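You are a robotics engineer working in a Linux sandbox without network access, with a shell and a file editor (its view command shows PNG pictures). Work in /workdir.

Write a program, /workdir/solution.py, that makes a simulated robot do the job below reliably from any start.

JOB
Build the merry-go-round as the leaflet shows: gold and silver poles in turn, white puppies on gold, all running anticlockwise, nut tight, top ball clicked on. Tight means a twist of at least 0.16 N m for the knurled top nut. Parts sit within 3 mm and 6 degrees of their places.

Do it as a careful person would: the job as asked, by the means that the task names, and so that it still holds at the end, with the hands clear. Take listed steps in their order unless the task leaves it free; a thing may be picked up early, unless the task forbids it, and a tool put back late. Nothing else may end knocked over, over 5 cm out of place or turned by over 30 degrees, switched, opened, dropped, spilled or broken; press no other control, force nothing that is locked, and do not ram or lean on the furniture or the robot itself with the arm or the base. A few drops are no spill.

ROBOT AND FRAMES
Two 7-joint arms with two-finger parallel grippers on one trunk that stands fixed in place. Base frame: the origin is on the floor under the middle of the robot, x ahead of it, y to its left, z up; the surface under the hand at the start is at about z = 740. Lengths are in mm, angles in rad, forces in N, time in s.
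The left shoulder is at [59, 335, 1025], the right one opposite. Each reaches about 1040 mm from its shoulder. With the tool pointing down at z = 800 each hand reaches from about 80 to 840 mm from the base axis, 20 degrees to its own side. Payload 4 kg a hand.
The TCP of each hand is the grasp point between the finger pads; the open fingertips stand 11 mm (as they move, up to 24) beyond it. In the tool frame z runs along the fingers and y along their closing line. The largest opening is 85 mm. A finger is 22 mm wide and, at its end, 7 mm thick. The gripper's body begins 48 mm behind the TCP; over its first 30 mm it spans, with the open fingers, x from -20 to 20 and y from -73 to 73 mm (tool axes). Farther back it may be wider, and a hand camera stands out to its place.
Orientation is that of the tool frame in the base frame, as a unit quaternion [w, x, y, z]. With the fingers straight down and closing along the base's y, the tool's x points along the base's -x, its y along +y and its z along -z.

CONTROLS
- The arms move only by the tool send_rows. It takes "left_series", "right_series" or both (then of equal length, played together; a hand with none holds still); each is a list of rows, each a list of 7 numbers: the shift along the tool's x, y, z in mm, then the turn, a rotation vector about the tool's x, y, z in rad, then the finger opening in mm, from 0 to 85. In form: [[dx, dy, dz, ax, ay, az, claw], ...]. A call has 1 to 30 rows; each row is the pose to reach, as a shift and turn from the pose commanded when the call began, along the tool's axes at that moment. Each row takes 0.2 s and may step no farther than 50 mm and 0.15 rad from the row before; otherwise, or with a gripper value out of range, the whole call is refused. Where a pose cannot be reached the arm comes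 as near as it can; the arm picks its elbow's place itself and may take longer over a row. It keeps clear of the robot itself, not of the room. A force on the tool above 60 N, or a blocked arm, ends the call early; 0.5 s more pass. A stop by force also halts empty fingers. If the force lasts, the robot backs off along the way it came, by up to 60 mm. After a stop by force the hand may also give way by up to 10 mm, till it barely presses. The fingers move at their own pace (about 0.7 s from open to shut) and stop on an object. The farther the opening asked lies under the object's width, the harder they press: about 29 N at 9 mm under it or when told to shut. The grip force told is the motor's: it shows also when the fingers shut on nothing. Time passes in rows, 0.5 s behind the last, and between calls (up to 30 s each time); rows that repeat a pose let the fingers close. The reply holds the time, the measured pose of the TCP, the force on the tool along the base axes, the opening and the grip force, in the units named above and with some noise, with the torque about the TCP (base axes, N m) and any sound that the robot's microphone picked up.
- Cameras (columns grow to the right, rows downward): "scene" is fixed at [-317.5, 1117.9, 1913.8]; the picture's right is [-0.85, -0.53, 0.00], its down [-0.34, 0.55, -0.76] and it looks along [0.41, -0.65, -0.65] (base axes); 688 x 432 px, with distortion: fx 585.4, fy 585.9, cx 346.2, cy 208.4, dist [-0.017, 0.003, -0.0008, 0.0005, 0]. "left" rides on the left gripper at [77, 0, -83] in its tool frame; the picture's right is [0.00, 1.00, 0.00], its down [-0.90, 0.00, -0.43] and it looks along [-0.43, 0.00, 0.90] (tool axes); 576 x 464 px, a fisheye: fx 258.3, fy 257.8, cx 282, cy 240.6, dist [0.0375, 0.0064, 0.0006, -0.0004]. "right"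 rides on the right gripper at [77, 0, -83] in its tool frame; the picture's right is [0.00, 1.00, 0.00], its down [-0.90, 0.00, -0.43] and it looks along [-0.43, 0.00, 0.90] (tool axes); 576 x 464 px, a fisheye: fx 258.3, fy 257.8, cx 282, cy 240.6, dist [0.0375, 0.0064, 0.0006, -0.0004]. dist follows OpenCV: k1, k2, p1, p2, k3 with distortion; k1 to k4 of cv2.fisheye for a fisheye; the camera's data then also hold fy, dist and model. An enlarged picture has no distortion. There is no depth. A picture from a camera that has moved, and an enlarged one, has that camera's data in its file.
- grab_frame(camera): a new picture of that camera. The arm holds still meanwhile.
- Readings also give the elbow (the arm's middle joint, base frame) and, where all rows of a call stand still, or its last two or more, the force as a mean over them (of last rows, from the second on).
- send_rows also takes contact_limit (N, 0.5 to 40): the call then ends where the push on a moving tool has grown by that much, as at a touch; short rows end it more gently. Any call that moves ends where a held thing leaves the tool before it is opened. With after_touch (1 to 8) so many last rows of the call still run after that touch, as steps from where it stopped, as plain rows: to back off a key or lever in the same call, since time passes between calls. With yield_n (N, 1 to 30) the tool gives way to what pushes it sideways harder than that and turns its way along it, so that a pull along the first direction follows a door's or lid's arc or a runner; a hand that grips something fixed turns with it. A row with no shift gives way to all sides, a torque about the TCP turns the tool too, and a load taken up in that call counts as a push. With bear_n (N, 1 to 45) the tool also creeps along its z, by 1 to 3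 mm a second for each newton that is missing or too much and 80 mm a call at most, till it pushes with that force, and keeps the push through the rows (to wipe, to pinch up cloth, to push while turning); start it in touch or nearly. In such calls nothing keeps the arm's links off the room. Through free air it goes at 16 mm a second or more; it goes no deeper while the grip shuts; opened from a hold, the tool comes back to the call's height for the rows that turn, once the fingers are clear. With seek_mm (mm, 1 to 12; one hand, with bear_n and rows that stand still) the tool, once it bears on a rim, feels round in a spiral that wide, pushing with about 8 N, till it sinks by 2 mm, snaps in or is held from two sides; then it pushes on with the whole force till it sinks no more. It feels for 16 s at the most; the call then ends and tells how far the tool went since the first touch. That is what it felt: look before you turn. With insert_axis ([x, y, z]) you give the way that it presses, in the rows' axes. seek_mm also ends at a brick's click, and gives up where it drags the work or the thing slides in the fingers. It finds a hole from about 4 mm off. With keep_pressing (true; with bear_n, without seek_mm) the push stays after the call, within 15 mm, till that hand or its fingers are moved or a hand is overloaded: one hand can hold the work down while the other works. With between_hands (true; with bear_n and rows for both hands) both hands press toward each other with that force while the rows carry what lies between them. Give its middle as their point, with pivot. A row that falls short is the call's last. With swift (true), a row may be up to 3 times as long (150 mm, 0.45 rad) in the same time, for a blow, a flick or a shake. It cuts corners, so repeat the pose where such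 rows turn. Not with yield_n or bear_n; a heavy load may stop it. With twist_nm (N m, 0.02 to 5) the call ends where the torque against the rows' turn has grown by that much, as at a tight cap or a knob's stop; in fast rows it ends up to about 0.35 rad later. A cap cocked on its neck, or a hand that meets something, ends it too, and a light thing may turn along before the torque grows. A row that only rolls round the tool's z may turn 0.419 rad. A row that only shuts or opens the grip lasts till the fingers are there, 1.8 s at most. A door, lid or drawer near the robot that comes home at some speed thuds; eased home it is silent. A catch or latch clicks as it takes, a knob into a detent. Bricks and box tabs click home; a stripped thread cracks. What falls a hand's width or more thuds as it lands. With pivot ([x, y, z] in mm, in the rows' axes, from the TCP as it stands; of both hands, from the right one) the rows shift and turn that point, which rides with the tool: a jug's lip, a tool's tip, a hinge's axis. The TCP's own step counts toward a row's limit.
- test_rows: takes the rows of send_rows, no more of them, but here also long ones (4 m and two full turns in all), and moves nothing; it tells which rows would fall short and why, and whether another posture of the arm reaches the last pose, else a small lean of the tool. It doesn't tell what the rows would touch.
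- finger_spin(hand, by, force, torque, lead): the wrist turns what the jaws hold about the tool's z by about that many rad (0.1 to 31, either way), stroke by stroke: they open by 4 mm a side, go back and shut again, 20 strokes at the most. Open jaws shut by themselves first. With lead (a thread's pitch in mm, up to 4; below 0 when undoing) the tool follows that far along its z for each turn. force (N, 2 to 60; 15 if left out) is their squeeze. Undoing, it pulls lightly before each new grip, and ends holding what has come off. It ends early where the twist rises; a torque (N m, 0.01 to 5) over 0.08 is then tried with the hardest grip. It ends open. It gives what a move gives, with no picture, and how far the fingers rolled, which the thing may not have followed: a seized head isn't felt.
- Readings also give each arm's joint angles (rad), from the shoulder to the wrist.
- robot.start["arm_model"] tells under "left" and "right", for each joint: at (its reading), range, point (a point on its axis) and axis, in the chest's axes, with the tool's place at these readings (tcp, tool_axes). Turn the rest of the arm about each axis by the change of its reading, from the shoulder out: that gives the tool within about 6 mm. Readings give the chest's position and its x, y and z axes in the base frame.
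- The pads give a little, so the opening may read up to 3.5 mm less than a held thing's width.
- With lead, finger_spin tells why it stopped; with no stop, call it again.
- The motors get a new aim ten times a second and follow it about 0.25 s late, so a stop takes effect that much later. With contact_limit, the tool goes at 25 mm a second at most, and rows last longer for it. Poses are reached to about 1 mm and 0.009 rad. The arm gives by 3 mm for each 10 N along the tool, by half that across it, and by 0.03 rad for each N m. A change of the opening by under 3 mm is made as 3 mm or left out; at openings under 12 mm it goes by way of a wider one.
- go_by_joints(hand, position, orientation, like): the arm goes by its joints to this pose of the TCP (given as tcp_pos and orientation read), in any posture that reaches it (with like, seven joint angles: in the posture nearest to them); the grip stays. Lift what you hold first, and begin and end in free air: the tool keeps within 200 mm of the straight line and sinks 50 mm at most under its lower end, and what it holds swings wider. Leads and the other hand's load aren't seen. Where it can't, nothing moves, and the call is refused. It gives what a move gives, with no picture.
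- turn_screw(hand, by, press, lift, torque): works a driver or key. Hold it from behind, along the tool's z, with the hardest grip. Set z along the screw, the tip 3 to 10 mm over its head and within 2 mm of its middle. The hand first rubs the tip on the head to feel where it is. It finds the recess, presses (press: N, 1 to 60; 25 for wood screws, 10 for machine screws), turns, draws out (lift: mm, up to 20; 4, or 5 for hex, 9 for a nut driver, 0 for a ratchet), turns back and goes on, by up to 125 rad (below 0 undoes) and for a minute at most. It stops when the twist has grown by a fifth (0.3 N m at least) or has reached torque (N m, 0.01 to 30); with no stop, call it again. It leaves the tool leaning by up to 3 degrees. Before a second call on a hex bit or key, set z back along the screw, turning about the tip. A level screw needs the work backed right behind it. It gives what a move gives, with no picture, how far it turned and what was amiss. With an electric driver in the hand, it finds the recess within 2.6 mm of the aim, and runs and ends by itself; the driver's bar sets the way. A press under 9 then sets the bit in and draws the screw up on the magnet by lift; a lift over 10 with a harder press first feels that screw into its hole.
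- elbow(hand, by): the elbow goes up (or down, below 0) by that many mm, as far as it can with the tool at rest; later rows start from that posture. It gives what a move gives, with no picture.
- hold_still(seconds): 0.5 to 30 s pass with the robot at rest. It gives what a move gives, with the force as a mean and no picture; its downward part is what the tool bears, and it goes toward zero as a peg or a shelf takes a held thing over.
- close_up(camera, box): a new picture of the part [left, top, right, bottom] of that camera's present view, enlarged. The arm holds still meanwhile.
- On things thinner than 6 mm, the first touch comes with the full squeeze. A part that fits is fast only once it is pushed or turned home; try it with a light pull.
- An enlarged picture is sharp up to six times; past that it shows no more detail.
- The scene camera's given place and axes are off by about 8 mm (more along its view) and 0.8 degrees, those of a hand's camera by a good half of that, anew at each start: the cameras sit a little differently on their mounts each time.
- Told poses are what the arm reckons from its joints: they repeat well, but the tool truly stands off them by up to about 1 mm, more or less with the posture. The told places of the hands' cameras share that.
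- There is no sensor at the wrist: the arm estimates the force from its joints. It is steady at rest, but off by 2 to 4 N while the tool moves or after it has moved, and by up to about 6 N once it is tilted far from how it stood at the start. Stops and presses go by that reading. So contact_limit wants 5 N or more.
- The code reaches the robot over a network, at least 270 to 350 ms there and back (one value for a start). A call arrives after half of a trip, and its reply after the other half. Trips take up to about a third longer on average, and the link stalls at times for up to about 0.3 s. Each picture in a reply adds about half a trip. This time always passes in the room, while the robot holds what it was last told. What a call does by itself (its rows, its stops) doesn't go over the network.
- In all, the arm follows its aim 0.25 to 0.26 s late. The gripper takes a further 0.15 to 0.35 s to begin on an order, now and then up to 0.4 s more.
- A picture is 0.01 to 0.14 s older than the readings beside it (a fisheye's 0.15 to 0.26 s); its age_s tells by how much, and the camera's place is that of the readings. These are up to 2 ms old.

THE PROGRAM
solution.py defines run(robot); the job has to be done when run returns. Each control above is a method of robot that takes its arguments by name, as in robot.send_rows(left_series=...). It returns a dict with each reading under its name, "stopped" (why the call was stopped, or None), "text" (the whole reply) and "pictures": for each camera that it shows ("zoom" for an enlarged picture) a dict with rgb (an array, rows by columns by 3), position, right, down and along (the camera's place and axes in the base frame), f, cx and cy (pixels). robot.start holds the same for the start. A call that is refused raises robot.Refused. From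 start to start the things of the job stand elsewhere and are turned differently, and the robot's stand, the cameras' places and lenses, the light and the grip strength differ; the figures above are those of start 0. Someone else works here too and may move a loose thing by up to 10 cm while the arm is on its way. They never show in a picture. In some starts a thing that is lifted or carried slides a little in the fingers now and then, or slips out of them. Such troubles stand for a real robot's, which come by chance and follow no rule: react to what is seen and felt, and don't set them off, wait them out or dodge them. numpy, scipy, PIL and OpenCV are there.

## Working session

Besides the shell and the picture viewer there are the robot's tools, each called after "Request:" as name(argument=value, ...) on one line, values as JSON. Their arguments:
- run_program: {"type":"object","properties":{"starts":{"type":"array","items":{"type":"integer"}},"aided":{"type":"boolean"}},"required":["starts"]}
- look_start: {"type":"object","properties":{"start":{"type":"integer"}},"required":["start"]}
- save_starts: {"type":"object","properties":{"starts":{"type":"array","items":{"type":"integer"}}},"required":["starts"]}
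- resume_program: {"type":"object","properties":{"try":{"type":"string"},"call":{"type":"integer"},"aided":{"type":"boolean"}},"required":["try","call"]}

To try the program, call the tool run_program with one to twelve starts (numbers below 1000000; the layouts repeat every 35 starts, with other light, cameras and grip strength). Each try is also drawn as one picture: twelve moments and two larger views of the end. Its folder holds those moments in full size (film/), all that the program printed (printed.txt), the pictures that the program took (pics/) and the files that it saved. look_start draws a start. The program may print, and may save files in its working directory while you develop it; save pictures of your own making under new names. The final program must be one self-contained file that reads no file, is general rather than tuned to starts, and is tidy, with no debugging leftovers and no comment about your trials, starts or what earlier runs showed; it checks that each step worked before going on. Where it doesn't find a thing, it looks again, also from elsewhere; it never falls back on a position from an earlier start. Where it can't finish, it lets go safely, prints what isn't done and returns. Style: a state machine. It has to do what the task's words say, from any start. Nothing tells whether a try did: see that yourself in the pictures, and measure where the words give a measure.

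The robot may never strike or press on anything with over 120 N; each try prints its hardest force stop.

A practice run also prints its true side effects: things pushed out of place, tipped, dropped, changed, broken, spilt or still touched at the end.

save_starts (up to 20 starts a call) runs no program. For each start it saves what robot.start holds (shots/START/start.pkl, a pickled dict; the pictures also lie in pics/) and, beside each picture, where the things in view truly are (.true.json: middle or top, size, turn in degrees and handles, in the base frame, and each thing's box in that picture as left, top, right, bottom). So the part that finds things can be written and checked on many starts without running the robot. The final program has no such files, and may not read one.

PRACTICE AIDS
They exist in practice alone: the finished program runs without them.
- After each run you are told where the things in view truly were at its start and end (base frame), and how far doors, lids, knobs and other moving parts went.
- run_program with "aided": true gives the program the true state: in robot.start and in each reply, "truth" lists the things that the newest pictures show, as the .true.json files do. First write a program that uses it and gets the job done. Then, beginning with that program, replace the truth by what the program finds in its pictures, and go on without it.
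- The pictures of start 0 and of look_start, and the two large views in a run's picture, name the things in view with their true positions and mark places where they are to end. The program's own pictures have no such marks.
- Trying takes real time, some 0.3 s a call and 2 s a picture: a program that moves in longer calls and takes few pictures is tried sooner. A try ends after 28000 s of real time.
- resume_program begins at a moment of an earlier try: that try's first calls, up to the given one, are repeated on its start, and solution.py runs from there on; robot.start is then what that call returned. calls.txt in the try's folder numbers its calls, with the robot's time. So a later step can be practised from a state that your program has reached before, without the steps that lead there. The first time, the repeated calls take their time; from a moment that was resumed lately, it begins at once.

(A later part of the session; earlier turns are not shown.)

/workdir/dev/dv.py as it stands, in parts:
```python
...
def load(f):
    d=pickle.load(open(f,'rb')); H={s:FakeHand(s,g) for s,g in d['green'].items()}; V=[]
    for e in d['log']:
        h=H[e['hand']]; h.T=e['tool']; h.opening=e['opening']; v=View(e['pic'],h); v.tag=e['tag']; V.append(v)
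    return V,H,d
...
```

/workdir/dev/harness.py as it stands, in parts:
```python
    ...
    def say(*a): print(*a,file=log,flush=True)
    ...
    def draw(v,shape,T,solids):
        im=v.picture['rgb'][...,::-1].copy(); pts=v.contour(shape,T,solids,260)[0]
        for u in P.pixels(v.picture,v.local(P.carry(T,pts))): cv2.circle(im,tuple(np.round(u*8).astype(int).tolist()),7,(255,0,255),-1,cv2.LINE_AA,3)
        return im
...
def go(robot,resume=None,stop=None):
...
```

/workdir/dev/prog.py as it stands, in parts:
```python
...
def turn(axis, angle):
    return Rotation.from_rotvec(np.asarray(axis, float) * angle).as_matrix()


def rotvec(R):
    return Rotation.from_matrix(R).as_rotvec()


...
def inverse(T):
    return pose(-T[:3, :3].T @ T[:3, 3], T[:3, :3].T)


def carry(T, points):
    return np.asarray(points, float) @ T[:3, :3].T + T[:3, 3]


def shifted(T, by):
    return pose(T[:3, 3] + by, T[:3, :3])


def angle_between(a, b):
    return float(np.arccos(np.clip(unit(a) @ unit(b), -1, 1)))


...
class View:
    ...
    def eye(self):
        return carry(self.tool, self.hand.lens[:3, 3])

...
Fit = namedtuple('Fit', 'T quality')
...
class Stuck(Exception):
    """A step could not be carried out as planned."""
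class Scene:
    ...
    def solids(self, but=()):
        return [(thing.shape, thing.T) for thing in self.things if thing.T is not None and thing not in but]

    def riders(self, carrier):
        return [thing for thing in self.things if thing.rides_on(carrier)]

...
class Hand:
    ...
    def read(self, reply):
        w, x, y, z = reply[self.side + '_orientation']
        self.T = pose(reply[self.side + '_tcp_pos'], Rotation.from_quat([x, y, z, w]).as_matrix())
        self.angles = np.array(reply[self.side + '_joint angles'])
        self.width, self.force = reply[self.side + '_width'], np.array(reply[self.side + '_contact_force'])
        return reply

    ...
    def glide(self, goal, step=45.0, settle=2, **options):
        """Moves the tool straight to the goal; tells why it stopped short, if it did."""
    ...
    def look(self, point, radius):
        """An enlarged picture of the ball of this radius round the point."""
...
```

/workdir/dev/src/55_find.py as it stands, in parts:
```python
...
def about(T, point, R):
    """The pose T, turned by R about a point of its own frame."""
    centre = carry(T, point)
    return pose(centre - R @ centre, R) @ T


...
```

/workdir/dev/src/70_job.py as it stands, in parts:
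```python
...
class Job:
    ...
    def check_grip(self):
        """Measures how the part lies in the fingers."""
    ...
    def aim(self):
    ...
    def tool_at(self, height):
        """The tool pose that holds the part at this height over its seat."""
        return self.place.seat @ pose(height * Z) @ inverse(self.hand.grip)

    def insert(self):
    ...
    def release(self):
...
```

```bash
cd /workdir; cat dev/src/60_plan.py dev/src/70_job.py dev/harness.py dev/build.py solution.py
```

```text
# ---------------------------------------------------------------- planning

HOVER = 7.0
Pick = namedtuple('Pick', 'hand style flip tool opening cost')


def upward(T, height):
    """Poses from T up to this height over it, closer together at first."""
    return [shifted(T, Z * h) for h in (0, 5, 12, 22, 36, 60, 100, 150) if h < height] + [shifted(T, Z * height)]


@functools.cache
def guarded(opening):
    """The gripper's surface points and the distance that each is to keep."""
    points = gripper(opening).skin[:, 0]
    return points, np.interp(points[:, 2] - fingertip(opening), [-120, -30, -12], [5, 2, 1])


def crowding(scene, opening, poses, but=()):
    """A cost that grows as the gripper comes nearer to things along these poses; infinite if too near."""
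    points, margins = guarded(round(opening))
    least = 30
    for k, T in enumerate(poses):
        room = scene.clearance(carry(T, points), margins, but)
        if room < 0:
            return np.inf
        least = min(least, room) if k else least
    return 2.5 * np.exp(-least / 2)


def approach_height(thing):
    return 2 * min(thing.shape.radius, 25) + 5


def lift_height(thing):
    return 40.0


def pick_cost(scene, thing, style, tool):
    """The best opening for taking the thing with the tool at this pose, and what its narrowness costs."""
    if not np.isfinite(crowding(scene, style.width, [tool], [thing])):
        return np.inf, None
    for extra, cost in ((14, 0), (10, 0.3), (6, 1.0)):
        cost += crowding(scene, style.width + extra, upward(tool, approach_height(thing)))
        if np.isfinite(cost):
            return cost, style.width + extra
    return np.inf, None


def place_cost(scene, thing, width, tool, entry):
    """The best opening for letting go with the tool at this pose, and what its narrowness costs."""
    path = upward(tool, entry + HOVER)
    down = crowding(scene, width, path, [thing])
    for extra, cost in ((10, 0), (6, 0.5)) if np.isfinite(down) else ():
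        cost += max(down, crowding(scene, width + extra, path, [thing]))
        if np.isfinite(cost):
            return cost, width + extra
    return np.inf, None


def strain(hand, tool, height):
    return hand.arm.posture([shifted(tool, Z * height), tool], hand.angles)[1]


def cheapest(options, cost_of):
    """The best of options that each start with a lower bound of their cost; cost_of gives the rest of it."""
    best = (np.inf, None, None)
    for bound, *option in sorted(options, key=lambda option: option[0]):
        if bound >= best[0] - 0.2 or not np.isfinite(bound):
            break
        cost, detail = cost_of(*option)
        if bound + cost < best[0]:
            best = (bound + cost, option, detail)
    return best


Place = namedtuple('Place', 'seat opening cost')


def plan_place(hand, thing, width, grip, seat, entry):
    """The best way for the hand to put a part that it holds so into its seat, or None."""
    options = []
    for turned in (seat @ spin for spin in thing.kind.seatings):
        tool = turned @ inverse(grip)
        options.append((strain(hand, tool, entry + HOVER + 15), turned, tool))
    cost, option, opening = cheapest(options, lambda _, tool: place_cost(hand.scene, thing, width, tool, entry))
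    return Place(option[0], opening, cost) if option else None


def plan_pick(hands, thing, then):
    """The best way to take the thing; `then` gives the cost of going on with a hand, style and grip."""
    options = []
    for hand, style, flip, side in itertools.product(hands, thing.kind.grips, thing.kind.flips, thing.kind.sides):
        tool = thing.T @ flip @ side @ inverse(style.grip)
        if tool[2, 2] < -0.45:
            reach = -hand.arm.side * tool[1, 3] / 250
            options.append((style.cost + reach + 3 * abs(tool[2, 1]) + strain(hand, tool, approach_height(thing)), hand, style, flip, side, tool))
    onward = {}

    def cost_of(hand, style, flip, side, tool):
        key = hand, id(style), id(side) if len(thing.kind.seatings) < len(thing.kind.sides) else None
        if key not in onward:
            onward[key] = then(hand, style, style.grip @ inverse(side))
        if not np.isfinite(onward[key]):
            return np.inf, None
        cost, opening = pick_cost(hand.scene, thing, style, tool)
        return cost + onward[key], opening

    cost, option, opening = cheapest(options, cost_of)
    return Pick(option[0], option[1], option[2], option[4], opening, cost) if option else None


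def viewpoint(point, R, distance, sideways, downward):
    """The tool pose at which the camera sees the point in a given part of its picture."""
    sight = R @ LENS[:3, :3] @ unit([np.tan(sideways), np.tan(downward), 1])
    return pose(point - distance * sight - R @ LENS[:3, 3], R)


def plan_views(hand, shape, T, focus, radius, R, but):
    """Two tool poses with this orientation that show the shape round the focus from well apart, or None."""
    scene, point, nearest = hand.scene, carry(T, focus), max(155, 3 * radius)
    solids, options = scene.solids(but), []
    for scale, sideways, downward in itertools.product((1, 1.3, 1.7), (-0.5, 0, 0.5), (-0.6, -0.3, 0, 0.2)):
        tool = viewpoint(point, R, scale * nearest, sideways, downward)
        eye = carry(tool, LENS[:3, 3])
        if unit(eye - point)[2] < 0.3 or hand.arm.posture([tool])[1] > 2.5 or hand.room(tool) < 27:
            continue
        edges = carry(T, shape.contour(carry(inverse(T), eye), 100)[0])
        edges = edges[np.linalg.norm(edges - point, axis=1) < radius]
        seen = np.ones(len(edges), bool)
        for body, place in hand.bodies(tool) + solids:
            seen[seen] = ~body.hides(carry(inverse(place), edges[seen]), carry(inverse(place), eye))
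        if len(edges) and seen.mean() > 0.4:
            options.append((seen.mean() ** 2 / scale, eye - point, tool))
    pairs = [(a[0] * b[0] * np.sin(min(angle_between(a[1], b[1]), 0.95)) ** 2, a[2], b[2])
             for a, b in itertools.combinations(options, 2) if angle_between(a[1], b[1]) > 0.45]
    if not pairs:
        return None
    return sorted(max(pairs, key=lambda pair: pair[0])[1:], key=lambda tool: np.linalg.norm(tool[:3, 3] - hand.T[:3, 3]))
# ---------------------------------------------------------------- the job

Step = namedtuple('Step', 'part carrier seat entry')


class Job:
    """The state machine. Each state is a method that returns the next state."""

    def __init__(self, robot):
        self.robot, self.scene = robot, Scene()
        self.scene.hands = self.hands = [Hand(robot, side, self.scene) for side in ('left', 'right')]
        self.leaflet, self.pole_tray, self.puppy_tray, self.base, self.turntable, self.canopy, self.ring = self.large = [
            Thing(kind) for kind in (LEAFLET, POLE_TRAY, PUPPY_TRAY, BASE, TURNTABLE, CANOPY, RING)]
        drum, spacer, ball, nut, bead = self.small = [Thing(kind) for kind in (DRUM, SPACER, BALL, NUT, BEAD)]
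        self.poles = [Thing(kind) for kind in (GOLD_POLE, SILVER_POLE) * 3]
        self.puppies = [Thing(kind) for kind in (WHITE_PUPPY, BROWN_PUPPY) * 3]
        self.scene.things = self.large + self.small + self.poles + self.puppies
        height, stack = 24.0, []
        for part in (self.ring, self.turntable, drum, spacer, self.canopy, bead, nut, ball):
            stack.append(Step(part, self.base, pose(height * Z), ROD_TOP - height))
            height += {RING: 9, TURNTABLE: 27, DRUM: 44, SPACER: 33, CANOPY: 47.7, BEAD: 16, NUT: 8, BALL: 0}[part.kind]
        poles = [Step(pole, self.turntable, socket, 14) for pole, socket in zip(self.poles, SOCKETS)]
        puppies = [Step(puppy, pole, pose((collar - 7) * Z, turn(Z, np.pi / 2)), 96 - collar)
                   for puppy, pole, collar in zip(self.puppies, self.poles, (46, 26) * 3)]
        self.steps = stack[:4] + poles + puppies[::2] + puppies[1::2] + stack[4:]
        self.views, self.hand, self.pick, self.tries = [], self.hands[0], None, Counter()

    @property
    def step(self):
        return self.steps[0]

    @property
    def part(self):
        return self.step.part

    @property
    def seat(self):
        return self.step.carrier.T @ self.step.seat

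    def run(self):
        state = self.survey
        while state:
            state = self.enter(state)

    def enter(self, state):
        self.tries[state.__name__] += 1
        try:
            return state()
        except Stuck as trouble:
            print(f'{state.__name__}: {trouble}')
            return None

    # -- helpers

    def park(self, hand):
        if hand.arm.side * hand.T[1, 3] < 380 or hand.T[2, 3] < 1040:
            poses = [pose([300, hand.arm.side * 460, 1085], tool_axes(yaw)) for yaw in np.arange(24) * np.pi / 12]
            hand.travel(min(poses, key=lambda T: np.abs(hand.arm.posture([T], hand.angles)[0] - hand.angles).max()))

    def use(self, hand):
        """Makes this the working hand, with the other one out of its way."""
        self.park(self.hands[hand is self.hands[0]])
        self.hand = hand

    def look_round(self):
        """Pictures of the whole table from high above."""
        views = []
        for hand in self.hands:
            self.use(hand)
            for x, y in ((520, 390), (520, 130), (270, 130), (270, 390)):
                hand.travel(pose([x, hand.arm.side * y, 1085], tool_axes(np.pi, 0.35)))
                views.append(hand.survey())
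        return views

    def two_views(self, shape, T, focus, radius, tool, but):
        """Close pictures from two sides, taken with the tool turned as it will work if that can be."""
        hand = self.hand
        yaw = heading(tool[:3, 1]) - np.pi / 2
        others = [tool_axes(yaw + swing, tilt) for swing in (0, 0.8, -0.8, 1.6, -1.6, 2.4, -2.4, np.pi) for tilt in (0, -0.4)]
        for R in [tool[:3, :3]] + others:
            poses = plan_views(hand, shape, T, focus, radius, R, but)
            if poses:
                views = []
                for at in poses:
                    hand.travel(at, [tool] if np.isfinite(hand.arm.posture([at, tool])[1]) else [])
                    views.append(hand.look(carry(T, focus), radius))
                return views
        raise Stuck('there is no clear view')

    # -- getting to know the table

    def survey(self):
        for hand in self.hands:
            hand.glide(raised(hand.T, 1085), settle=0)
        self.views = self.look_round()
        self.scene.table = table_outline(self.views)
        for thing in self.large:
            level = TABLE if thing in self.large[:4] else None
            side = {self.pole_tray: -1, self.puppy_tray: 1}.get(thing, 0)
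            found = [T for likeness, T in sightings(self.views, thing, self.scene, level) if likeness > 0.1 and side * T[1, 3] >= 0]
            if not found:
                raise Stuck(f'the {thing.kind.name} is not to be seen')
            thing.put(found[0])
        return self.calibrate

    def calibrate(self):
        for hand in self.hands[::-1]:
            self.use(hand)
            thing = max((self.ring, self.turntable), key=lambda thing: hand.arm.side * thing.T[1, 3])
            point, poses = carry(thing.T, thing.shape.middle), []
            sights = itertools.cycle([(0.3, 300, -0.35, -0.1), (-0.25, 330, 0.35, -0.5), (0.0, 390, 0, 0.1), (0.45, 310, 0.3, 0.0)])
            for yaw in np.arange(8) * np.pi / 4:
                for tilt, *sight in itertools.islice(sights, 4):
                    T = viewpoint(point, tool_axes(yaw, tilt), *sight)
                    angles, effort = hand.arm.posture([T])
                    if effort < 2.5 and T[2, 3] > 900 and hand.room(T) > 29:
                        poses.append((angles[6], T))
                        break
            views = []
            for _, T in sorted(poses, key=lambda entry: entry[0]):
                hand.travel(T)
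                views.append(hand.look(point, thing.shape.radius + 16))
            T, quality = calibrate(views, thing.shape, thing.T, self.scene.solids([thing]))
            if quality < FAIR:
                raise Stuck(f'the {hand.side} camera could not be calibrated')
            thing.put(T)
        return self.take_stock

    def take_stock(self):
        scene = self.scene
        for thing in self.large[:-1]:
            near = best_views(self.views, carry(thing.T, thing.shape.middle), 5)
            thing.put(fit(near, thing.shape, thing.T, [5, 5, 2, 0.002, 0.002, 0.05], scene.solids([thing]), 8).T)
        for tray, holders, parts in ((self.pole_tray, POLE_HOLDERS, self.poles), (self.puppy_tray, CRADLES, self.puppies)):
            places = [tray.T @ holder for holder in holders]
            places.sort(key=lambda T: -scan(best_views(self.views, T[:3, 3], 3), parts[0].shape, [T], 3, 1, scene.solids(parts))[0])
            for part, T in zip(parts[::2] + parts[1::2], places):
                part.put(T, tray)
        for thing in self.small:
            found = sightings(self.views, thing, scene)
            if found:
                thing.put(found[0][1])
        return self.choose

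    # -- one step of the leaflet

    def plan(self, hands):
        def placing(hand, style, grip):
            place = plan_place(hand, self.part, style.width, grip, self.seat, self.step.entry)
            return place.cost if place else np.inf
        return plan_pick(hands, self.part, placing)

    def choose(self):
        if not self.steps:
            return self.finish
        self.pick = self.plan(self.hands)
        if not self.pick:
            raise Stuck(f'the {self.part.kind.name} cannot be gripped')
        self.use(self.pick.hand)
        return self.inspect

    def inspect(self):
        part = self.part
        self.close = self.two_views(part.shape, part.T, part.shape.middle, part.shape.radius + 10, self.pick.tool, [part])
        T, quality = measured(self.close, part, self.scene)
        if quality < FAIR:
            raise Stuck(f'the {part.kind.name} is not where it was')
        part.put(T)
        self.pick = self.plan([self.hand])
        if not self.pick:
            raise Stuck(f'the {self.part.kind.name} cannot be gripped')
        return self.grasp

    def grasp(self):
        hand, part, (_, style, flip, tool, opening, _) = self.hand, self.part, self.pick
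        planned = inverse(tool) @ part.T
        hand.claw = opening
        hand.travel(shifted(tool, Z * approach_height(part)), [tool])
        view = hand.look(carry(part.T, part.shape.middle), min(part.shape.radius + 8, 70))
        check = fit([view], part.shape, part.T, [0.3, 0.3, 0.3, 0.002, 0.002, 0.005], self.scene.solids([part]), 1.2)
        if check.quality < 0.35:
            raise Stuck(f'the {part.kind.name} has been moved')
        if hand.glide(shifted(tool, 4 * Z), 12, 0, contact_limit=8) or hand.glide(tool, 2, 2, contact_limit=8):
            raise Stuck('the fingers met something')
        hand.set_claw(0)
        if not -4.5 < hand.width - style.width < 2.5:
            raise Stuck(f'the fingers closed to {hand.width} mm on the {part.kind.name}')
        error = inverse(hand.T) @ tool
        hand.grip = pose(error[:3, 3] * [1, 0, 1], turn(Y, rotvec(error[:3, :3])[1])) @ planned @ flip
        hand.load, hand.held_width = part, hand.width
        part.put(None)
        if hand.glide(shifted(hand.T, Z * lift_height(part)), 8):
            raise Stuck('the lift was stopped')
        self.check_grip()
        return self.aim

    def check_grip(self):
        """Measures how the part lies in the fingers."""
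        hand, part = self.hand, self.part
        T = hand.T @ hand.grip
        middle = part.shape.middle if part.shape.radius < 60 else self.pick.style.point
        view = hand.look(carry(T, middle), min(part.shape.radius + 4, 55))
        view.screens = view.screens[:1]
        held, quality = fit([view], part.shape, view.tool @ hand.grip, [0.6, 0.8, 0.6, 0.01, 0.015, 0.01], [], 1.5,
                            view.tool[:3, :3], self.pick.style.point)
        if quality < 0.3:
            raise Stuck(f'the {part.kind.name} is not seen in the fingers')
        hand.grip = inverse(view.tool) @ held

    def aim(self):
        hand, step, scene = self.hand, self.step, self.scene
        self.place = plan_place(hand, self.part, self.pick.style.width, hand.grip, self.seat, step.entry)
        if not self.place:
            raise Stuck('the seat cannot be reached')
        seating = inverse(self.seat) @ self.place.seat
        tool = shifted(self.place.seat @ inverse(hand.grip), Z * (step.entry + HOVER))
        carrier = step.carrier
        if carrier is self.base:
            tip = ROD.only(lambda x, y, z: z > ROD_TOP - 30)
            views = self.two_views(tip, carrier.T, (ROD_TOP - 10) * Z, 26, tool, [carrier])
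            start = scan(views, tip, [carrier.T], 4, 0.7, scene.solids([carrier]))[1]
            T, quality = fit(views, tip, start, [2, 2, 2, 0.001, 0.001, 0.001], scene.solids([carrier]), 1.5)
        else:
            table = self.turntable
            if carrier is table:
                views = self.two_views(table.shape, table.T, step.seat[:3, 3] + 10 * Z, 35, tool, [table])
            else:
                views = self.two_views(carrier.shape, carrier.T, 50 * Z, 62, tool, [carrier])
            starts = [table.T @ pose(R=turn(Z, angle)) for angle in np.radians(np.arange(-12, 13, 1.5))]
            solids = scene.solids([table])
            T, quality = fit(views, table.shape, scan(views, table.shape, starts, 2, 1, solids)[1], [1.5, 1.5, 1.5, 0.01, 0.01, 0.05], solids, 1.5)
            if carrier is not table and quality > FAIR:
                table.put(T, self.base)
                upright = table.T @ SOCKETS[self.poles.index(carrier)]
                T, quality = fit(views, carrier.shape, upright, [0.3, 0.3, 0.7, 0.03, 0.03, 0.003], scene.solids([carrier]), 3, pivot=7 * Z)
        if quality < FAIR:
            raise Stuck(f'the {carrier.kind.name} is not where it was')
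        carrier.put(T, carrier.carrier)
        self.place = self.place._replace(seat=self.seat @ seating)
        return self.insert

    def tool_at(self, height):
        """The tool pose that holds the part at this height over its seat."""
        return self.place.seat @ pose(height * Z) @ inverse(self.hand.grip)

    def insert(self):
        hand, entry = self.hand, self.step.entry
        hand.travel(self.tool_at(entry + HOVER), [self.tool_at(0)])
        self.check_grip()
        if not hand.reaches([self.tool_at(entry), self.tool_at(0)]):
            raise Stuck('the arm cannot go down to the seat')
        hand.glide(self.tool_at(entry + 2.5), 3)
        if hand.glide(self.tool_at(max(entry - 6, 0.7)), 1.5, 1, contact_limit=6):
            raise Stuck('the part does not go on')
        if hand.glide(self.tool_at(0.7), 6, 2, contact_limit=8):
            raise Stuck('the part sticks')
        return self.release

    def release(self):
        hand, part = self.hand, self.part
        self.steps[0] = self.step._replace(seat=self.step.seat if len(part.kind.seatings) < 24 else
                                           inverse(self.step.carrier.T) @ self.place.seat)
        hand.load = None
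        hand.set_claw(self.place.opening)
        part.put(self.seat, self.step.carrier)
        hand.glide(shifted(hand.T, Z * max(self.step.entry + HOVER, 35)), 20)
        return self.check

    def check(self):
        hand, part = self.hand, self.part
        view = hand.look(carry(part.T, part.shape.middle), part.shape.radius + 8)
        T, quality = fit([view], part.shape, part.T, [0.5, 0.5, 5, 0.01, 0.01, 0.05], self.scene.solids([part]), 3)
        if quality < 0.35 or abs(T[2, 3] - part.T[2, 3]) > 3:
            raise Stuck(f'the {part.kind.name} is not in its place')
        self.steps.pop(0)
        self.tries.clear()
        return self.choose

    def finish(self):
        for hand in self.hands:
            self.park(hand)


def run(robot):
    Job(robot).run()
"""development wrapper: logs fits and states, saves overlays, checkpoints"""
import sys,time,pickle,os,copy,traceback; sys.path.insert(0,'/workdir/dev')
import numpy as np, cv2
def instrument(P,robot,pictures=True):
    S=dict(n=0,calls=0,t=0,state='',t0=time.time(),truth=None); log=open('log.txt','w'); os.makedirs('fits',exist_ok=True)
    def say(*a): print(*a,file=log,flush=True)
    P.say=say
    class R:
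        Refused=robot.Refused; start=robot.start
        def __getattr__(s,name):
            f=getattr(robot,name)
            def g(**kw):
                r=f(**kw); S['calls']+=1; S['t']=r.get('t',S['t'])
                if r.get('truth'): S['truth']=r['truth']
                extra=[k for k in r if 'sound' in k or 'heard' in k]
                if r.get('stopped') or extra or name in('finger_spin',) or (name=='test_rows' and 'short' in r['text']):
                    say(f"   call {S['calls']} {name} stopped={r.get('stopped')}",{k:r[k] for k in extra},r['text'][-300:] if name=='test_rows' else '',
                        *[f"{h}: F={r[h+'_contact_force']} w={r[h+'_width']} p={r[h+'_tcp_pos']}" for h in('left','right') if h+'_width' in r and (h+'_series' in kw or kw.get('hand')==h)])
                return r
            return g
    def draw(v,shape,T,solids):
        im=v.picture['rgb'][...,::-1].copy(); pts=v.contour(shape,T,solids,260)[0]
        for u in P.pixels(v.picture,v.local(P.carry(T,pts))): cv2.circle(im,tuple(np.round(u*8).astype(int).tolist()),7,(255,0,255),-1,cv2.LINE_AA,3)
        return im
    fit0=P.fit
    def fit(views,shape,T,doubt,solids,*a,**k):
        r=fit0(views,shape,T,doubt,solids,*a,**k)
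        if S['state'] not in('survey','take_stock','calibrate') and views[0].picture['f']>300:
            axes=a[1] if len(a)>1 else np.eye(3); piv=a[2] if len(a)>2 else k.get('pivot',shape.middle); S['n']+=1
            say(f"   fit#{S['n']} q={r.quality:.2f} at {P.carry(r.T,piv).round(1)} d={((P.carry(r.T,piv)-P.carry(T,piv))@axes).round(2)} rot={np.degrees(P.rotvec(r.T[:3,:3]@T[:3,:3].T)@axes).round(2)} lean={np.degrees(P.angle_between(r.T[:3,2],P.Z)):.1f}")
            if pictures: cv2.imwrite(f"fits/{S['n']:03d}_{S['state']}.jpg",np.hstack([cv2.resize(draw(v,shape,r.T,solids),(576,576)) for v in views]))
        return r
    P.fit=fit
    cal0=P.calibrate
    def cal(views,shape,T,solids):
        r=cal0(views,shape,T,solids); e=P.inverse(P.LENS)@views[0].hand.lens
        say('   calibrate',len(views),'q',round(r.quality,2),r.T[:3,3].round(1),e[:3,3].round(2),np.degrees(P.rotvec(e[:3,:3])).round(2))
        if pictures: cv2.imwrite(f'fits/cal_{views[0].hand.side}.jpg',np.hstack([cv2.resize(draw(v,shape,r.T,solids),(288,288)) for v in views]))
        return r
    P.calibrate=cal
    enter0=P.Job.enter
    def enter(job,state):
        S['state']=state.__name__
        say(f"[{S['calls']} t={S['t']:.0f} real={time.time()-S['t0']:.0f}] {state.__name__} {job.part.kind.name if job.steps else ''}")
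        if state.__name__=='choose': checkpoint(P,job,S)
        if state.__name__=='grasp':
            p=job.pick; say('   pick',p.hand.side,'tilt',round(np.degrees(P.angle_between(p.tool[:3,2],-P.Z))),'yaw',round(np.degrees(P.wrap(P.heading(p.tool[:3,1])-np.pi/2))),'open',p.opening,'cost',round(p.cost,2))
        r=enter0(job,state)
        if state.__name__=='take_stock':
            say('   ',[(t.kind.name,None if t.T is None else P.carry(t.T,t.shape.middle).round().astype(int).tolist()) for t in job.scene.things])
            pickle.dump(dict(log=[dict(hand=v.hand.side,tag='survey',pic=v.picture,tool=v.tool,opening=85) for v in job.views],truth=robot.start.get('truth'),green={h.side:h.green for h in job.hands},lens={h.side:h.lens for h in job.hands}),open('log.pkl','wb'))
        return r
    P.Job.enter=enter
    return R(),S
def checkpoint(P,job,S):
    th=job.scene.things
    d=dict(things=[(None if t.carrier is None else th.index(t.carrier),t.offset) for t in th],left=len(job.steps),table=job.scene.table,
           hands=[dict(lens=h.lens,claw=h.claw,green=h.green,fisheye=h.fisheye,arm=h.arm.__dict__) for h in job.hands],model=job.robot.start.get('arm_model'))
    pickle.dump(d,open(f"ck_{S['calls']+S.get('base',0)}.pkl",'wb'))
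def restore(P,robot,file):
    d=pickle.load(open(file,'rb')); st=dict(robot.start)
    if 'left_tcp_pos' not in st: st.update(robot.hold_still(seconds=0.5))
    st['arm_model']=d['model']; st['pictures']={s:h['fisheye'] for s,h in zip(('left','right'),d['hands'])}
    type(robot).start=st; job=P.Job(robot); th=job.scene.things
    for t,(c,o) in zip(th,d['things']): t.carrier=None if c is None else th[c]; t.offset=o
    job.steps=job.steps[len(job.steps)-d['left']:]; job.scene.table=d['table']
    for h,e in zip(job.hands,d['hands']): h.lens,h.claw,h.green=e['lens'],e['claw'],e['green']
    return job
def go(robot,resume=None,stop=None):
    import prog as P
    R,S=instrument(P,robot)
    if resume:
        job=restore(P,R,resume); state=job.choose; S['base']=int(resume.split('_')[-1][:-4])
    else: job=P.Job(R); state=job.survey
    try:
        while state and not (stop and stop(job,state)): state=job.enter(state)
    except Exception: traceback.print_exc(file=sys.stdout)
    print('left',len(job.steps),'t',S['t'],'real',round(time.time()-S['t0']))
    return job
import glob,sys
def source(only=None):
    return '\n\n'.join(open(f).read().rstrip()+'\n' for f in sorted(glob.glob('/workdir/dev/src/*.py')) if only is None or f.split('/')[-1][:2] in only)
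if __name__=='__main__':
    open('/workdir/dev/prog.py','w').write(source())
import sys; sys.path.insert(0,'/workdir/dev')
import harness
def run(robot): harness.go(robot,stop=lambda job,state: len(job.steps)<=16)
```

```bash
cd /workdir; cat runs/009_start7/log.txt; ls runs/009_start7 runs/009_start7/fits; tail -20 runs/009_start7/calls.txt | cut -c1-260
```

```text
[0 t=0 real=0] survey bearing ring
[28 t=56 real=52] calibrate bearing ring
   calibrate 8 q 0.95 [ 418.3 -203.5  756.9] [-1.25 -1.68 -4.15] [-0.22  0.04  0.2 ]
   calibrate 8 q 0.83 [592.9 310.7 757.6] [ 0.98  1.18 -1.3 ] [-0.28  0.17  0.01]
[78 t=170 real=126] take_stock bearing ring
    [('leaflet', [814, 49, 875]), ('pole tray', [535, -188, 758]), ('puppy tray', [536, 311, 759]), ('base', [596, 52, 850]), ('turntable', [594, 311, 771]), ('canopy', [591, -170, 781]), ('bearing ring', [418, -204, 761]), ('drum', [419, -101, 780]), ('spacer', [419, -157, 774]), ('top ball', [412, -334, 752]), ('nut', [612, -327, 744]), ('bead', [419, -247, 765]), ('gold pole', [473, -245, 805]), ('silver pole', [473, -283, 805]), ('gold pole', [473, -207, 805]), ('silver pole', [473, -169, 805]), ('gold pole', [473, -93, 805]), ('silver pole', [473, -131, 805]), ('white puppy', [468, 388, 777]), ('brown puppy', [416, 388, 777]), ('white puppy', [468, 232, 777]), ('brown puppy', [416, 232, 777]), ('white puppy', [416, 310, 777]), ('brown puppy', [468, 310, 777])]
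[78 t=170 real=140] choose bearing ring
[80 t=193 real=152] inspect bearing ring
   fit#1 q=0.99 at [ 417.8 -202.7  761.8] d=[ 0.49 -0.17  0.39] rot=[ 0.78 -0.08  0.73] lean=0.8
   fit#2 q=0.99 at [ 417.8 -202.8  761.9] d=[-0.   -0.07  0.01] rot=[ 0.01 -0.   -0.01] lean=0.0
[86 t=204 real=161] grasp bearing ring
   pick right tilt 35 yaw 66 open 50 cost 1.68
   fit#3 q=0.96 at [ 417.4 -202.9  761.6] d=[-0.35 -0.1  -0.3 ] rot=[ 0.02 -0.   -0.  ] lean=0.0
   fit#4 q=0.82 at [ 417.5 -203.   803.5] d=[ 0.06  0.39 -0.05] rot=[-0.09 -0.53  0.06] lean=0.6
[94 t=219 real=171] aim bearing ring
   fit#5 q=0.90 at [594.4  51.8 938.9] d=[ 0.22  0.06 -1.06] rot=[ 0. -0. -0.] lean=0.0
[101 t=232 real=183] insert bearing ring
   fit#6 q=0.94 at [594.3  51.8 967. ] d=[-0.29  0.21  0.21] rot=[ 0.09  1.11 -0.07] lean=1.1
[109 t=249 real=197] release bearing ring
[111 t=253 real=200] check bearing ring
   fit#7 q=1.00 at [594.7  51.9 767.4] d=[0.2  0.04 0.02] rot=[ 0.    0.02 -0.02] lean=0.0
[112 t=253 real=201] choose turntable
[115 t=261 real=206] inspect turntable
   fit#8 q=0.85 at [593.  310.4 771.6] d=[-0.67 -0.84  0.58] rot=[-0.03  0.02  0.08] lean=0.0
   fit#9 q=0.86 at [593.  310.4 771.7] d=[-0.03 -0.03  0.04] rot=[-0.    0.    0.01] lean=0.0
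[121 t=275 real=217] grasp turntable
   pick left tilt 36 yaw 60 open 44 cost -0.24
   fit#10 q=0.94 at [592.9 310.3 771.5] d=[-0.06 -0.03 -0.14] rot=[-0.01 -0.    0.01] lean=0.0
   fit#11 q=0.91 at [592.6 310.3 815.5] d=[0.12 0.14 0.1 ] rot=[-0.1  -0.3  -0.19] lean=0.3
[129 t=288 real=227] aim turntable
   fit#12 q=0.97 at [595.8  51.3 940.1] d=[0.05 0.23 1.26] rot=[ 0.  0. -0.] lean=0.0
[136 t=299 real=238] insert turntable
   fit#13 q=0.88 at [596.1  51.6 978.9] d=[-0.01  0.08 -0.05] rot=[-0.05  0.   -0.08] lean=0.1
[144 t=316 real=257] release turntable
[146 t=321 real=260] check turntable
   fit#14 q=0.97 at [596.1  51.5 786.3] d=[ 0.12  0.13 -0.39] rot=[0.04 0.05 0.51] lean=0.0
[147 t=321 real=261] choose drum
[147 t=321 real=262] inspect drum
   fit#15 q=0.96 at [ 419.  -101.6  780.2] d=[0.56 0.06 0.27] rot=[-0.3   0.11 -0.  ] lean=0.3
   fit#16 q=0.97 at [ 419.1 -101.5  780.2] d=[0.03 0.03 0.04] rot=[-0.  0.  0.] lean=0.0
[156 t=346 real=280] grasp drum
   pick left tilt 38 yaw -75 open 60 cost 1.99
   fit#17 q=0.97 at [ 418.8 -101.6  780.2] d=[-0.24 -0.09 -0.01] rot=[-0.03 -0.   -0.  ] lean=0.0
   fit#18 q=0.95 at [ 419.8 -101.9  821.7] d=[-0.73  0.18 -0.14] rot=[ 0.07  0.27 -0.05] lean=0.4
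[164 t=362 real=294] aim drum
   fit#19 q=0.96 at [595.8  51.2 940.3] d=[-0.05 -0.14  0.19] rot=[-0.  0. -0.] lean=0.0
[171 t=372 real=305] insert drum
   fit#20 q=0.43 at [595.3  51.1 983.4] d=[0.57 0.03 0.62] rot=[-0.01 -0.41  0.  ] lean=0.6
   call 178 send_rows stopped=stopped in row 13 (left hand): the force on the tool changed by as much as was asked; the commanded pose now lies on the row's line, as far along as the tool got {}  left: F=[0.9, 0.4, 2.7] w=45.1 p=[592.2, 56.8, 915.7]
runs/009_start7:
calls.txt
ck_112.pkl
ck_147.pkl
ck_78.pkl
film
film.png
fits
log.pkl
log.txt
pics
printed.txt
solution.py

runs/009_start7/fits:
001_inspect.jpg
002_inspect.jpg
003_grasp.jpg
004_grasp.jpg
005_aim.jpg
006_insert.jpg
007_check.jpg
008_inspect.jpg
009_inspect.jpg
010_grasp.jpg
011_grasp.jpg
012_aim.jpg
013_insert.jpg
014_check.jpg
015_inspect.jpg
016_inspect.jpg
017_grasp.jpg
018_grasp.jpg
019_aim.jpg
020_insert.jpg
cal_left.jpg
cal_right.jpg
159 353.1 s close_up
160 356.1 s send_rows
161 357.8 s send_rows
162 360.1 s send_rows
163 362.3 s send_rows
164 362.7 s close_up
165 364.9 s send_rows
166 367.7 s go_by_joints
167 369.1 s send_rows
168 369.5 s close_up
169 370.0 s test_rows
170 372.1 s send_rows
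171 372.4 s close_up
172 373.0 s test_rows
173 374.8 s send_rows
174 375.1 s close_up
175 375.6 s test_rows
176 377.3 s send_rows
177 379.7 s send_rows
178 383.6 s send_rows
```

View /workdir/runs/009_start7/fits/020_insert.jpg

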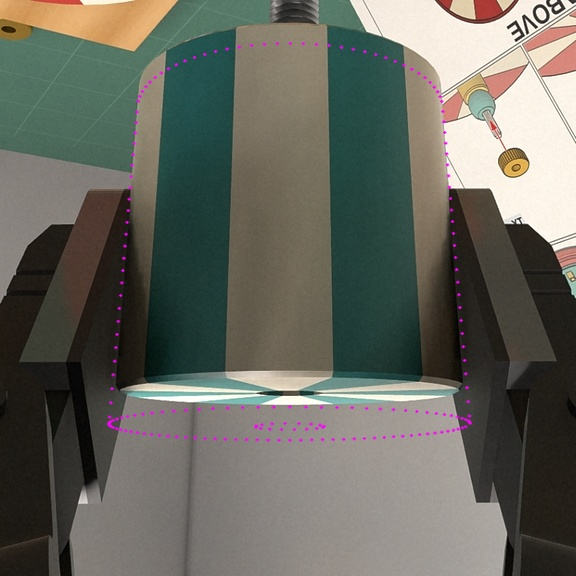

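View /workdir/start0/pics/000_scene.png

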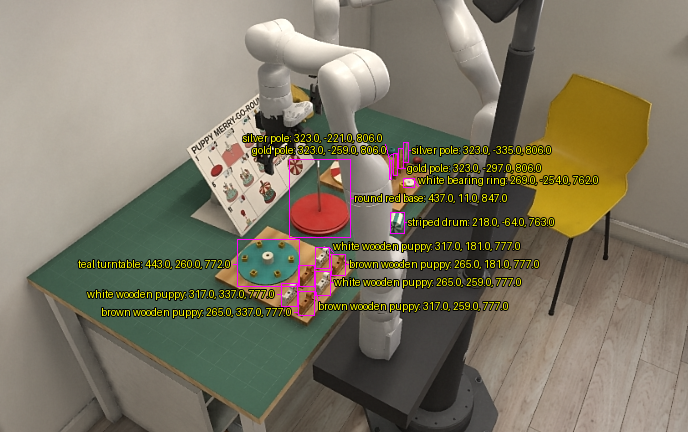

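```bash
cd /workdir; ls shots | tr '\n' ' '; ls shots/0 shots/0/pics; cat dev/summ.py; python3 - <<'E'
import json,glob
for f in glob.glob('shots/0/pics/*.true.json')[:1]:
    d=json.load(open(f)); print(type(d)); 
    for t in (d if isinstance(d,list) else d['things'])[:30]: print(t)
E
cat dev/dv.py | head -40; cat dev/t4.py
```

```text
0 1 10 11 12 13 14 15 16 17 18 19 2 20 21 22 23 24 25 26 27 28 29 3 30 31 32 33 34 4 5 6 7 8 9 shots/0:
pics
start.pkl

shots/0/pics:
000_left.json
000_left.png
000_left.true.json
000_right.json
000_right.png
000_right.true.json
000_scene.json
000_scene.png
000_scene.true.json
import json,glob,sys
for s in range(35):
    T={}
    for c in ['scene','left','right']:
        for t in json.load(open(f'shots/{s}/pics/000_{c}.true.json'))['things']:
            T[(t['name'],tuple(t['centre']))]=t
    print('==',s)
    for k,t in sorted(T.items()):
        if s<4 or 'pole' not in t['name'] and 'puppy' not in t['name']:
            print('  ',t['name'],t['centre'],t['size'],t['yaw'],t['tilt'],t['foot_top_z'],{kk:v for kk,v in t.items() if kk not in('name','centre','size','yaw','tilt','foot_top_z','box')})
<class 'dict'>
{'name': 'round red base', 'centre': [437.0, 11.0, 847.0], 'size': [184.0, 184.0, 214.0], 'yaw': -108.0, 'tilt': 0, 'foot_top_z': [740.0, 954.0], 'box': [289, 159, 350, 237]}
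{'name': 'white bearing ring', 'centre': [269.0, -254.0, 762.0], 'size': [36.0, 36.0, 9.0], 'yaw': -90.0, 'tilt': 0, 'foot_top_z': [758.0, 767.0], 'box': [403, 178, 414, 187]}
{'name': 'teal turntable', 'centre': [443.0, 260.0, 772.0], 'size': [172.0, 172.0, 27.0], 'yaw': -90.0, 'tilt': 0, 'foot_top_z': [758.0, 785.0], 'box': [237, 239, 299, 286]}
{'name': 'gold pole', 'centre': [323.0, -145.0, 806.0], 'size': [11.0, 11.0, 96.0], 'yaw': -90.0, 'tilt': 0, 'foot_top_z': [758.0, 854.0]}
{'name': 'white wooden puppy', 'centre': [317.0, 337.0, 777.0], 'size': [55.0, 12.0, 39.0], 'yaw': -90.0, 'tilt': 0, 'foot_top_z': [758.0, 797.0], 'box': [281, 283, 297, 306]}
{'name': 'silver pole', 'centre': [323.0, -183.0, 806.0], 'size': [11.0, 11.0, 96.0], 'yaw': -90.0, 'tilt': 0, 'foot_top_z': [758.0, 854.0]}
{'name': 'brown wooden puppy', 'centre': [317.0, 259.0, 777.0], 'size': [55.0, 12.0, 39.0], 'yaw': -90.0, 'tilt': 0, 'foot_top_z': [758.0, 797.0], 'box': [298, 265, 314, 286]}
{'name': 'gold pole', 'centre': [323.0, -259.0, 806.0], 'size': [11.0, 11.0, 96.0], 'yaw': -90.0, 'tilt': 0, 'foot_top_z': [758.0, 854.0], 'box': [393, 153, 397, 175]}
{'name': 'white wooden puppy', 'centre': [317.0, 181.0, 777.0], 'size': [55.0, 12.0, 39.0], 'yaw': -90.0, 'tilt': 0, 'foot_top_z': [758.0, 797.0], 'box': [315, 247, 329, 268]}
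{'name': 'silver pole', 'centre': [323.0, -221.0, 806.0], 'size': [11.0, 11.0, 96.0], 'yaw': -90.0, 'tilt': 0, 'foot_top_z': [758.0, 854.0], 'box': [389, 160, 391, 179]}
{'name': 'brown wooden puppy', 'centre': [265.0, 337.0, 777.0], 'size': [55.0, 12.0, 39.0], 'yaw': -90.0, 'tilt': 0, 'foot_top_z': [758.0, 797.0], 'box': [298, 291, 314, 315]}
{'name': 'gold pole', 'centre': [323.0, -297.0, 806.0], 'size': [11.0, 11.0, 96.0], 'yaw': -90.0, 'tilt': 0, 'foot_top_z': [758.0, 854.0], 'box': [398, 148, 403, 168]}
{'name': 'white wooden puppy', 'centre': [265.0, 259.0, 777.0], 'size': [55.0, 12.0, 39.0], 'yaw': -90.0, 'tilt': 0, 'foot_top_z': [758.0, 797.0], 'box': [315, 271, 330, 295]}
{'name': 'silver pole', 'centre': [323.0, -335.0, 806.0], 'size': [11.0, 11.0, 96.0], 'yaw': -90.0, 'tilt': 0, 'foot_top_z': [758.0, 854.0], 'box': [403, 142, 408, 162]}
{'name': 'brown wooden puppy', 'centre': [265.0, 181.0, 777.0], 'size': [55.0, 12.0, 39.0], 'yaw': -90.0, 'tilt': 0, 'foot_top_z': [758.0, 797.0], 'box': [331, 254, 345, 275]}
{'name': 'striped drum', 'centre': [218.0, -64.0, 763.0], 'size': [46.0, 46.0, 44.0], 'yaw': -164.0, 'tilt': 90, 'foot_top_z': [736.0, 790.0], 'box': [390, 212, 404, 233]}
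from prog import *
import pickle,time,sys
class FakeHand:
    def __init__(s,side,green): s.side=side; s.green=green; s.lens=LENS; s.load=None
    def bodies(s,T): return [(gripper(s.opening),T)]
def load(f):
    d=pickle.load(open(f,'rb')); H={s:FakeHand(s,g) for s,g in d['green'].items()}; V=[]
    for e in d['log']:
        h=H[e['hand']]; h.T=e['tool']; h.opening=e['opening']; v=View(e['pic'],h); v.tag=e['tag']; V.append(v)
    return V,H,d
def plane(v,o,a,b,ra,rb,res,step=5,img=None):
    us=np.arange(ra[0],ra[1],res); ws=np.arange(rb[1],rb[0],-res)
    P=np.array(o,float)+us[None,:,None]*np.array(a,float)+ws[:,None,None]*np.array(b,float)
    im=v.sample(v.picture['rgb'] if img is None else img,P)[...,::-1].copy(); ov=im.copy()
    for u in range(int(np.ceil(ra[0]/step))*step,int(ra[1]),step):
        x=int(round((u-ra[0])/res)); cv2.line(ov,(x,0),(x,len(ws)),(255,0,0),1)
        if u%(2*step)==0: [cv2.putText(i,str(u),(x+2,12),0,0.4,(255,0,0),1) for i in (im,ov)]
    for w in range(int(np.ceil(rb[0]/step))*step,int(rb[1]),step):
        y=int(round((rb[1]-w)/res)); cv2.line(ov,(0,y),(len(us),y),(255,0,0),1)
        if w%(2*step)==0: [cv2.putText(i,str(w),(2,y-2),0,0.4,(255,0,0),1) for i in (im,ov)]
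    return cv2.addWeighted(im,0.7,ov,0.3,0)
def tile(ims,cols,out='/workdir/dev/m1.png',width=None):
    rows=[]
    for k in range(0,len(ims),cols):
        r=ims[k:k+cols]; h=max(i.shape[0] for i in r); rows.append(np.hstack([np.pad(i,((0,h-i.shape[0]),(0,3),(0,0))) for i in r]))
    w=max(r.shape[1] for r in rows); M=np.vstack([np.pad(r,((0,3),(0,w-r.shape[1]),(0,0))) for r in rows])
    if width: M=cv2.resize(M,None,fx=width/w,fy=width/w,interpolation=cv2.INTER_AREA)
    cv2.imwrite(out,M)
def draw(v,items,scale=1,solids=(),text=None):
    im=cv2.resize(v.picture['rgb'][...,::-1].copy(),None,fx=scale,fy=scale,interpolation=cv2.INTER_CUBIC)
    for shape,T in items:
        P=v.contour(shape,T,list(solids),400)[0]
        for u in pixels(v.picture,v.local(carry(T,P))): cv2.circle(im,tuple(np.round(((u+0.5)*scale-0.5)*8).astype(int).tolist()),6,(255,0,255),-1,cv2.LINE_AA,3)
    if text: cv2.putText(im,text,(5,22),0,0.7,(0,0,0),4); cv2.putText(im,text,(5,22),0,0.7,(0,255,255),2)
    return im
def classes(v):
    pal={RED:(0,0,255),TEAL:(255,200,0),GOLD:(0,230,255),WHITE:(255,255,255),BROWN:(0,60,140),WOOD:(120,160,200),GREEN:(0,90,0)}
    im=np.zeros(v.picture['rgb'].shape,np.float32)
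    for c in (GREEN,WOOD,BROWN,WHITE,TEAL,RED,GOLD): a=v.colours[c][...,None]; im=im*(1-a)+a*np.array(pal[c],np.float32)
    return im.astype(np.uint8)
from dv import *
ims=[]
for s in (27,0,16,14):
    V,H,d=load(f'../runs/008_start{s}/log.pkl')
    if len(sys.argv)<2: cal_all(V,H,d)
    S=[v for v in V if v.tag=='survey']; sc=Scene(); sc.table=table_outline(S); print("start",s,sc.table.round(0).tolist())
    for k in (BASE,LEAFLET,POLE_TRAY,PUPPY_TRAY,TURNTABLE,CANOPY,DRUM,RING,SPACER,BALL,NUT,BEAD):
        th=Thing(k); t=time.time(); f=sightings(S,th,sc)
        if k is POLE_TRAY: f=[x for x in f if x[1][1,3]<0]
        if k is PUPPY_TRAY: f=[x for x in f if x[1][1,3]>0]
        print(' ',k.name,round(time.time()-t,1),[(round(a,2),T[:3,3].round(0).astype(int).tolist()) for a,T in f[:4]])
        if f: th.put(f[0][1]); sc.things.append(th)
        if k is POLE_TRAY:
            sl=[th.T@h for h in POLE_HOLDERS]; pass
            for T,kk in zip(sl,'gssggs'): p=Thing(GOLD_POLE if kk=='g' else SILVER_POLE); p.put(T); sc.things.append(p)
        if k is PUPPY_TRAY:
            sl=[th.T@h for h in CRADLES]; pass
            for T in sl: p=Thing(WHITE_PUPPY); p.put(T); sc.things.append(p)
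    ims+=[draw(V[k],sc.solids(),1.1) for k in ((12,14,4) if s in (27,14) else (10,8,2))]
tile(ims,3)
```

```bash
cd /workdir/dev; python3 - <<'E'
import re
p='src/70_job.py'; s=open(p).read()
old=s[s.index("    def check_grip(self):"):s.index("    def aim(self):")]
new='''    def check_grip(self):
        """Measures how the part lies in the fingers."""
        hand, part, style = self.hand, self.part, self.pick.style
        middle = part.shape.middle if part.shape.radius < 60 else style.point
        view = hand.look(carry(hand.T @ hand.grip, middle) - 3 * Z, min(part.shape.radius + 7, 58))
        T, quality = in_fingers(view, part.shape, hand.grip, style.point)
        if quality < 0.3:
            raise Stuck(f'the {part.kind.name} is not seen in the fingers')
        hand.grip = inverse(view.tool) @ T

'''
s=s.replace(old,new)
old=s[s.index("        hand.glide(self.tool_at(entry + 2.5), 3)"):s.index("    def release(self):")]
new='''        hand.glide(self.tool_at(entry + 2.5), 3)
        if self.lower(max(entry - 6, 0.7), 1.5, 6) > max(entry - 4.5, 2):
            raise Stuck('the part does not go on')
        if self.lower(0.7, 6, 9) > 12:
            raise Stuck('the part sticks')
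        return self.release

    def lower(self, height, step, limit):
        """Lowers the part to this height over its seat, or till it is blocked; tells how high it is then."""
        hand, goal = self.hand, self.tool_at(height)
        while True:
            before = hand.T[2, 3]
            if not hand.glide(goal, step, 2, contact_limit=limit) or before - hand.T[2, 3] < 1.5:
                return height + hand.T[2, 3] - goal[2, 3]

'''
s=s.replace(old,new)
open(p,'w').write(s)
p='src/55_find.py'; s=open(p).read()
s+='''

def in_fingers(view, shape, grip, pivot):
    """The pose of a held part, which may have slid down and swung between the pads."""
    view.screens = view.screens[:1]
    axes, expected = view.tool[:3, :3], view.tool @ grip

    def settled(sag, swing, loose):
        start = about(shifted(expected, -sag * Z), pivot, turn(axes[:, 1], swing))
        return fit([view], shape, start, [0.6 * loose, 0.8, 0.6 * loose, 0.01, 0.015 * loose, 0.01], [], 1.5, axes, pivot)

    best = settled(0, 0, 1)
    slid = [settled(sag, swing, 3) for sag in (0, 3, 6, 9) for swing in ((0,) if best.quality > 0.75 else (0, 0.07, -0.07, 0.16, -0.16))]
    return max([best] + [Fit(T, quality - 0.04) for T, quality in slid], key=lambda found: found.quality)
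'''
open(p,'w').write(s)
p='src/60_plan.py'; s=open(p).read(); s=s.replace("HOVER = 7.0","HOVER = 11.0"); open(p,'w').write(s)

p='harness.py'; s=open(p).read()
old=s[s.index("    fit0=P.fit"):s.index("    cal0=P.calibrate")]
new='''    def report(tag,views,shape,T,r,solids,axes=np.eye(3),piv=None):
        piv=shape.middle if piv is None else piv; S['n']+=1
        say(f"   {tag}#{S['n']} q={r.quality:.2f} at {P.carry(r.T,piv).round(1)} d={((P.carry(r.T,piv)-P.carry(T,piv))@axes).round(1)} rot={np.degrees(P.rotvec(r.T[:3,:3]@T[:3,:3].T)@axes).round(1)} lean={np.degrees(P.angle_between(r.T[:3,2],P.Z)):.1f}")
        if pictures: cv2.imwrite(f"fits/{S['n']:03d}_{S['state']}.jpg",np.hstack([cv2.resize(draw(v,shape,r.T,solids),(576,576)) for v in views]))
        pickle.dump(dict(views=[dict(pic=v.picture,tool=v.tool,lens=v.hand.lens,green=v.hand.green,width=v.hand.width) for v in views],T=T,found=r.T,state=S['state'],part=S.get('part')),open(f"fits/{S['n']:03d}.pkl",'wb'))
    fit0=P.fit
    def fit(views,shape,T,doubt,solids,*a,**k):
        r=fit0(views,shape,T,doubt,solids,*a,**k)
        if S['state'] not in('survey','take_stock','calibrate') and views[0].picture['f']>300 and not S.get('quiet'):
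            report('fit',views,shape,T,r,solids,piv=a[2] if len(a)>2 else k.get('pivot'))
        return r
    P.fit=fit
    def quietly(name,after):
        f0=getattr(P,name)
        def f(*a,**k):
            S['quiet']=S.get('quiet',0)+1
            try: r=f0(*a,**k)
            finally: S['quiet']-=1
            after(r,*a,**k); return r
        setattr(P,name,f)
    quietly('in_fingers',lambda r,view,shape,grip,pivot: report('held',[view],shape,view.tool@grip,r,[],piv=pivot))
    quietly('measured',lambda r,views,thing,scene: report('meas',views,thing.shape,thing.T,r,scene.solids(scene.riders(thing))))
'''
s=s.replace(old,new)
s=s.replace("        S['state']=state.__name__\n","        S['state']=state.__name__; S['part']=job.part.kind.name if job.steps else None\n")
open(p,'w').write(s)
E
python3 build.py; cat > ../solution.py <<'E'
import sys; sys.path.insert(0,'/workdir/dev')
import harness
def run(robot): harness.go(robot,resume='/workdir/runs/009_start7/ck_147.pkl',stop=lambda job,state: len(job.steps)<=2)
E
sed -n 140,150p ../runs/009_start7/calls.txt
```

```text
140 303.0 s test_rows
141 304.7 s send_rows
142 306.9 s send_rows
143 313.7 s send_rows
144 315.9 s send_rows
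145 317.6 s send_rows
146 320.8 s send_rows
147 321.1 s close_up
148 323.8 s send_rows
149 337.0 s go_by_joints
150 339.2 s send_rows
```

Request:
resume_program(try="009_start7", call=147, aided=true)

```text
start 7: the program ran to its end; ended at 427 s after 52 calls; force stops 0; side effects: ride column is still touched; picture: runs/010_start7/film.png
truly, at the start (base frame, mm): round red base middle [596.0, 51.0, 847.0], turned -168.0 degrees; white bearing ring middle [419.0, -204.0, 762.0], turned -90.0 degrees; teal turntable middle [593.0, 310.0, 772.0], turned -90.0 degrees; gold pole middle [473.0, -95.0, 806.0], turned -90.0 degrees; white wooden puppy middle [467.0, 387.0, 777.0], turned -90.0 degrees; silver pole middle [473.0, -133.0, 806.0], turned -90.0 degrees; brown wooden puppy middle [467.0, 309.0, 777.0], turned -90.0 degrees; gold pole middle [473.0, -209.0, 806.0], turned -90.0 degrees; white wooden puppy middle [467.0, 231.0, 777.0], turned -90.0 degrees; silver pole middle [473.0, -171.0, 806.0], turned -90.0 degrees; brown wooden puppy middle [415.0, 387.0, 777.0], turned -90.0 degrees; gold pole middle [473.0, -247.0, 806.0], turned -90.0 degrees; white wooden puppy middle [415.0, 309.0, 777.0], turned -90.0 degrees; silver pole middle [473.0, -285.0, 806.0], turned -90.0 degrees; brown wooden puppy middle [415.0, 231.0, 777.0], turned -90.0 degrees; striped drum middle [419.0, -102.0, 780.0], turned -90.0 degrees
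truly, at the end (base frame, mm): round red base middle [596.0, 51.0, 847.0], turned -168.0 degrees; white bearing ring middle [596.0, 51.0, 768.0], turned -63.0 degrees; teal turntable middle [596.0, 51.0, 786.0], turned -164.0 degrees; gold pole middle [473.0, -95.0, 806.0], turned -90.0 degrees; white wooden puppy middle [467.0, 387.0, 777.0], turned -90.0 degrees; silver pole middle [473.0, -133.0, 806.0], turned -90.0 degrees; brown wooden puppy middle [467.0, 309.0, 777.0], turned -90.0 degrees; gold pole middle [473.0, -209.0, 806.0], turned -90.0 degrees; white wooden puppy middle [467.0, 231.0, 777.0], turned -90.0 degrees; silver pole middle [473.0, -171.0, 806.0], turned -90.0 degrees; brown wooden puppy middle [415.0, 387.0, 777.0], turned -90.0 degrees; gold pole middle [473.0, -247.0, 806.0], turned -90.0 degrees; white wooden puppy middle [415.0, 309.0, 777.0], turned -90.0 degrees; silver pole middle [473.0, -285.0, 806.0], turned -90.0 degrees; brown wooden puppy middle [415.0, 231.0, 777.0], turned -90.0 degrees; striped drum middle [595.0, 51.0, 822.0], turned -71.0 degrees
aim: the right arm finds no way: it found no way there; nothing moved
left 17 t 425.1 real 88
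```

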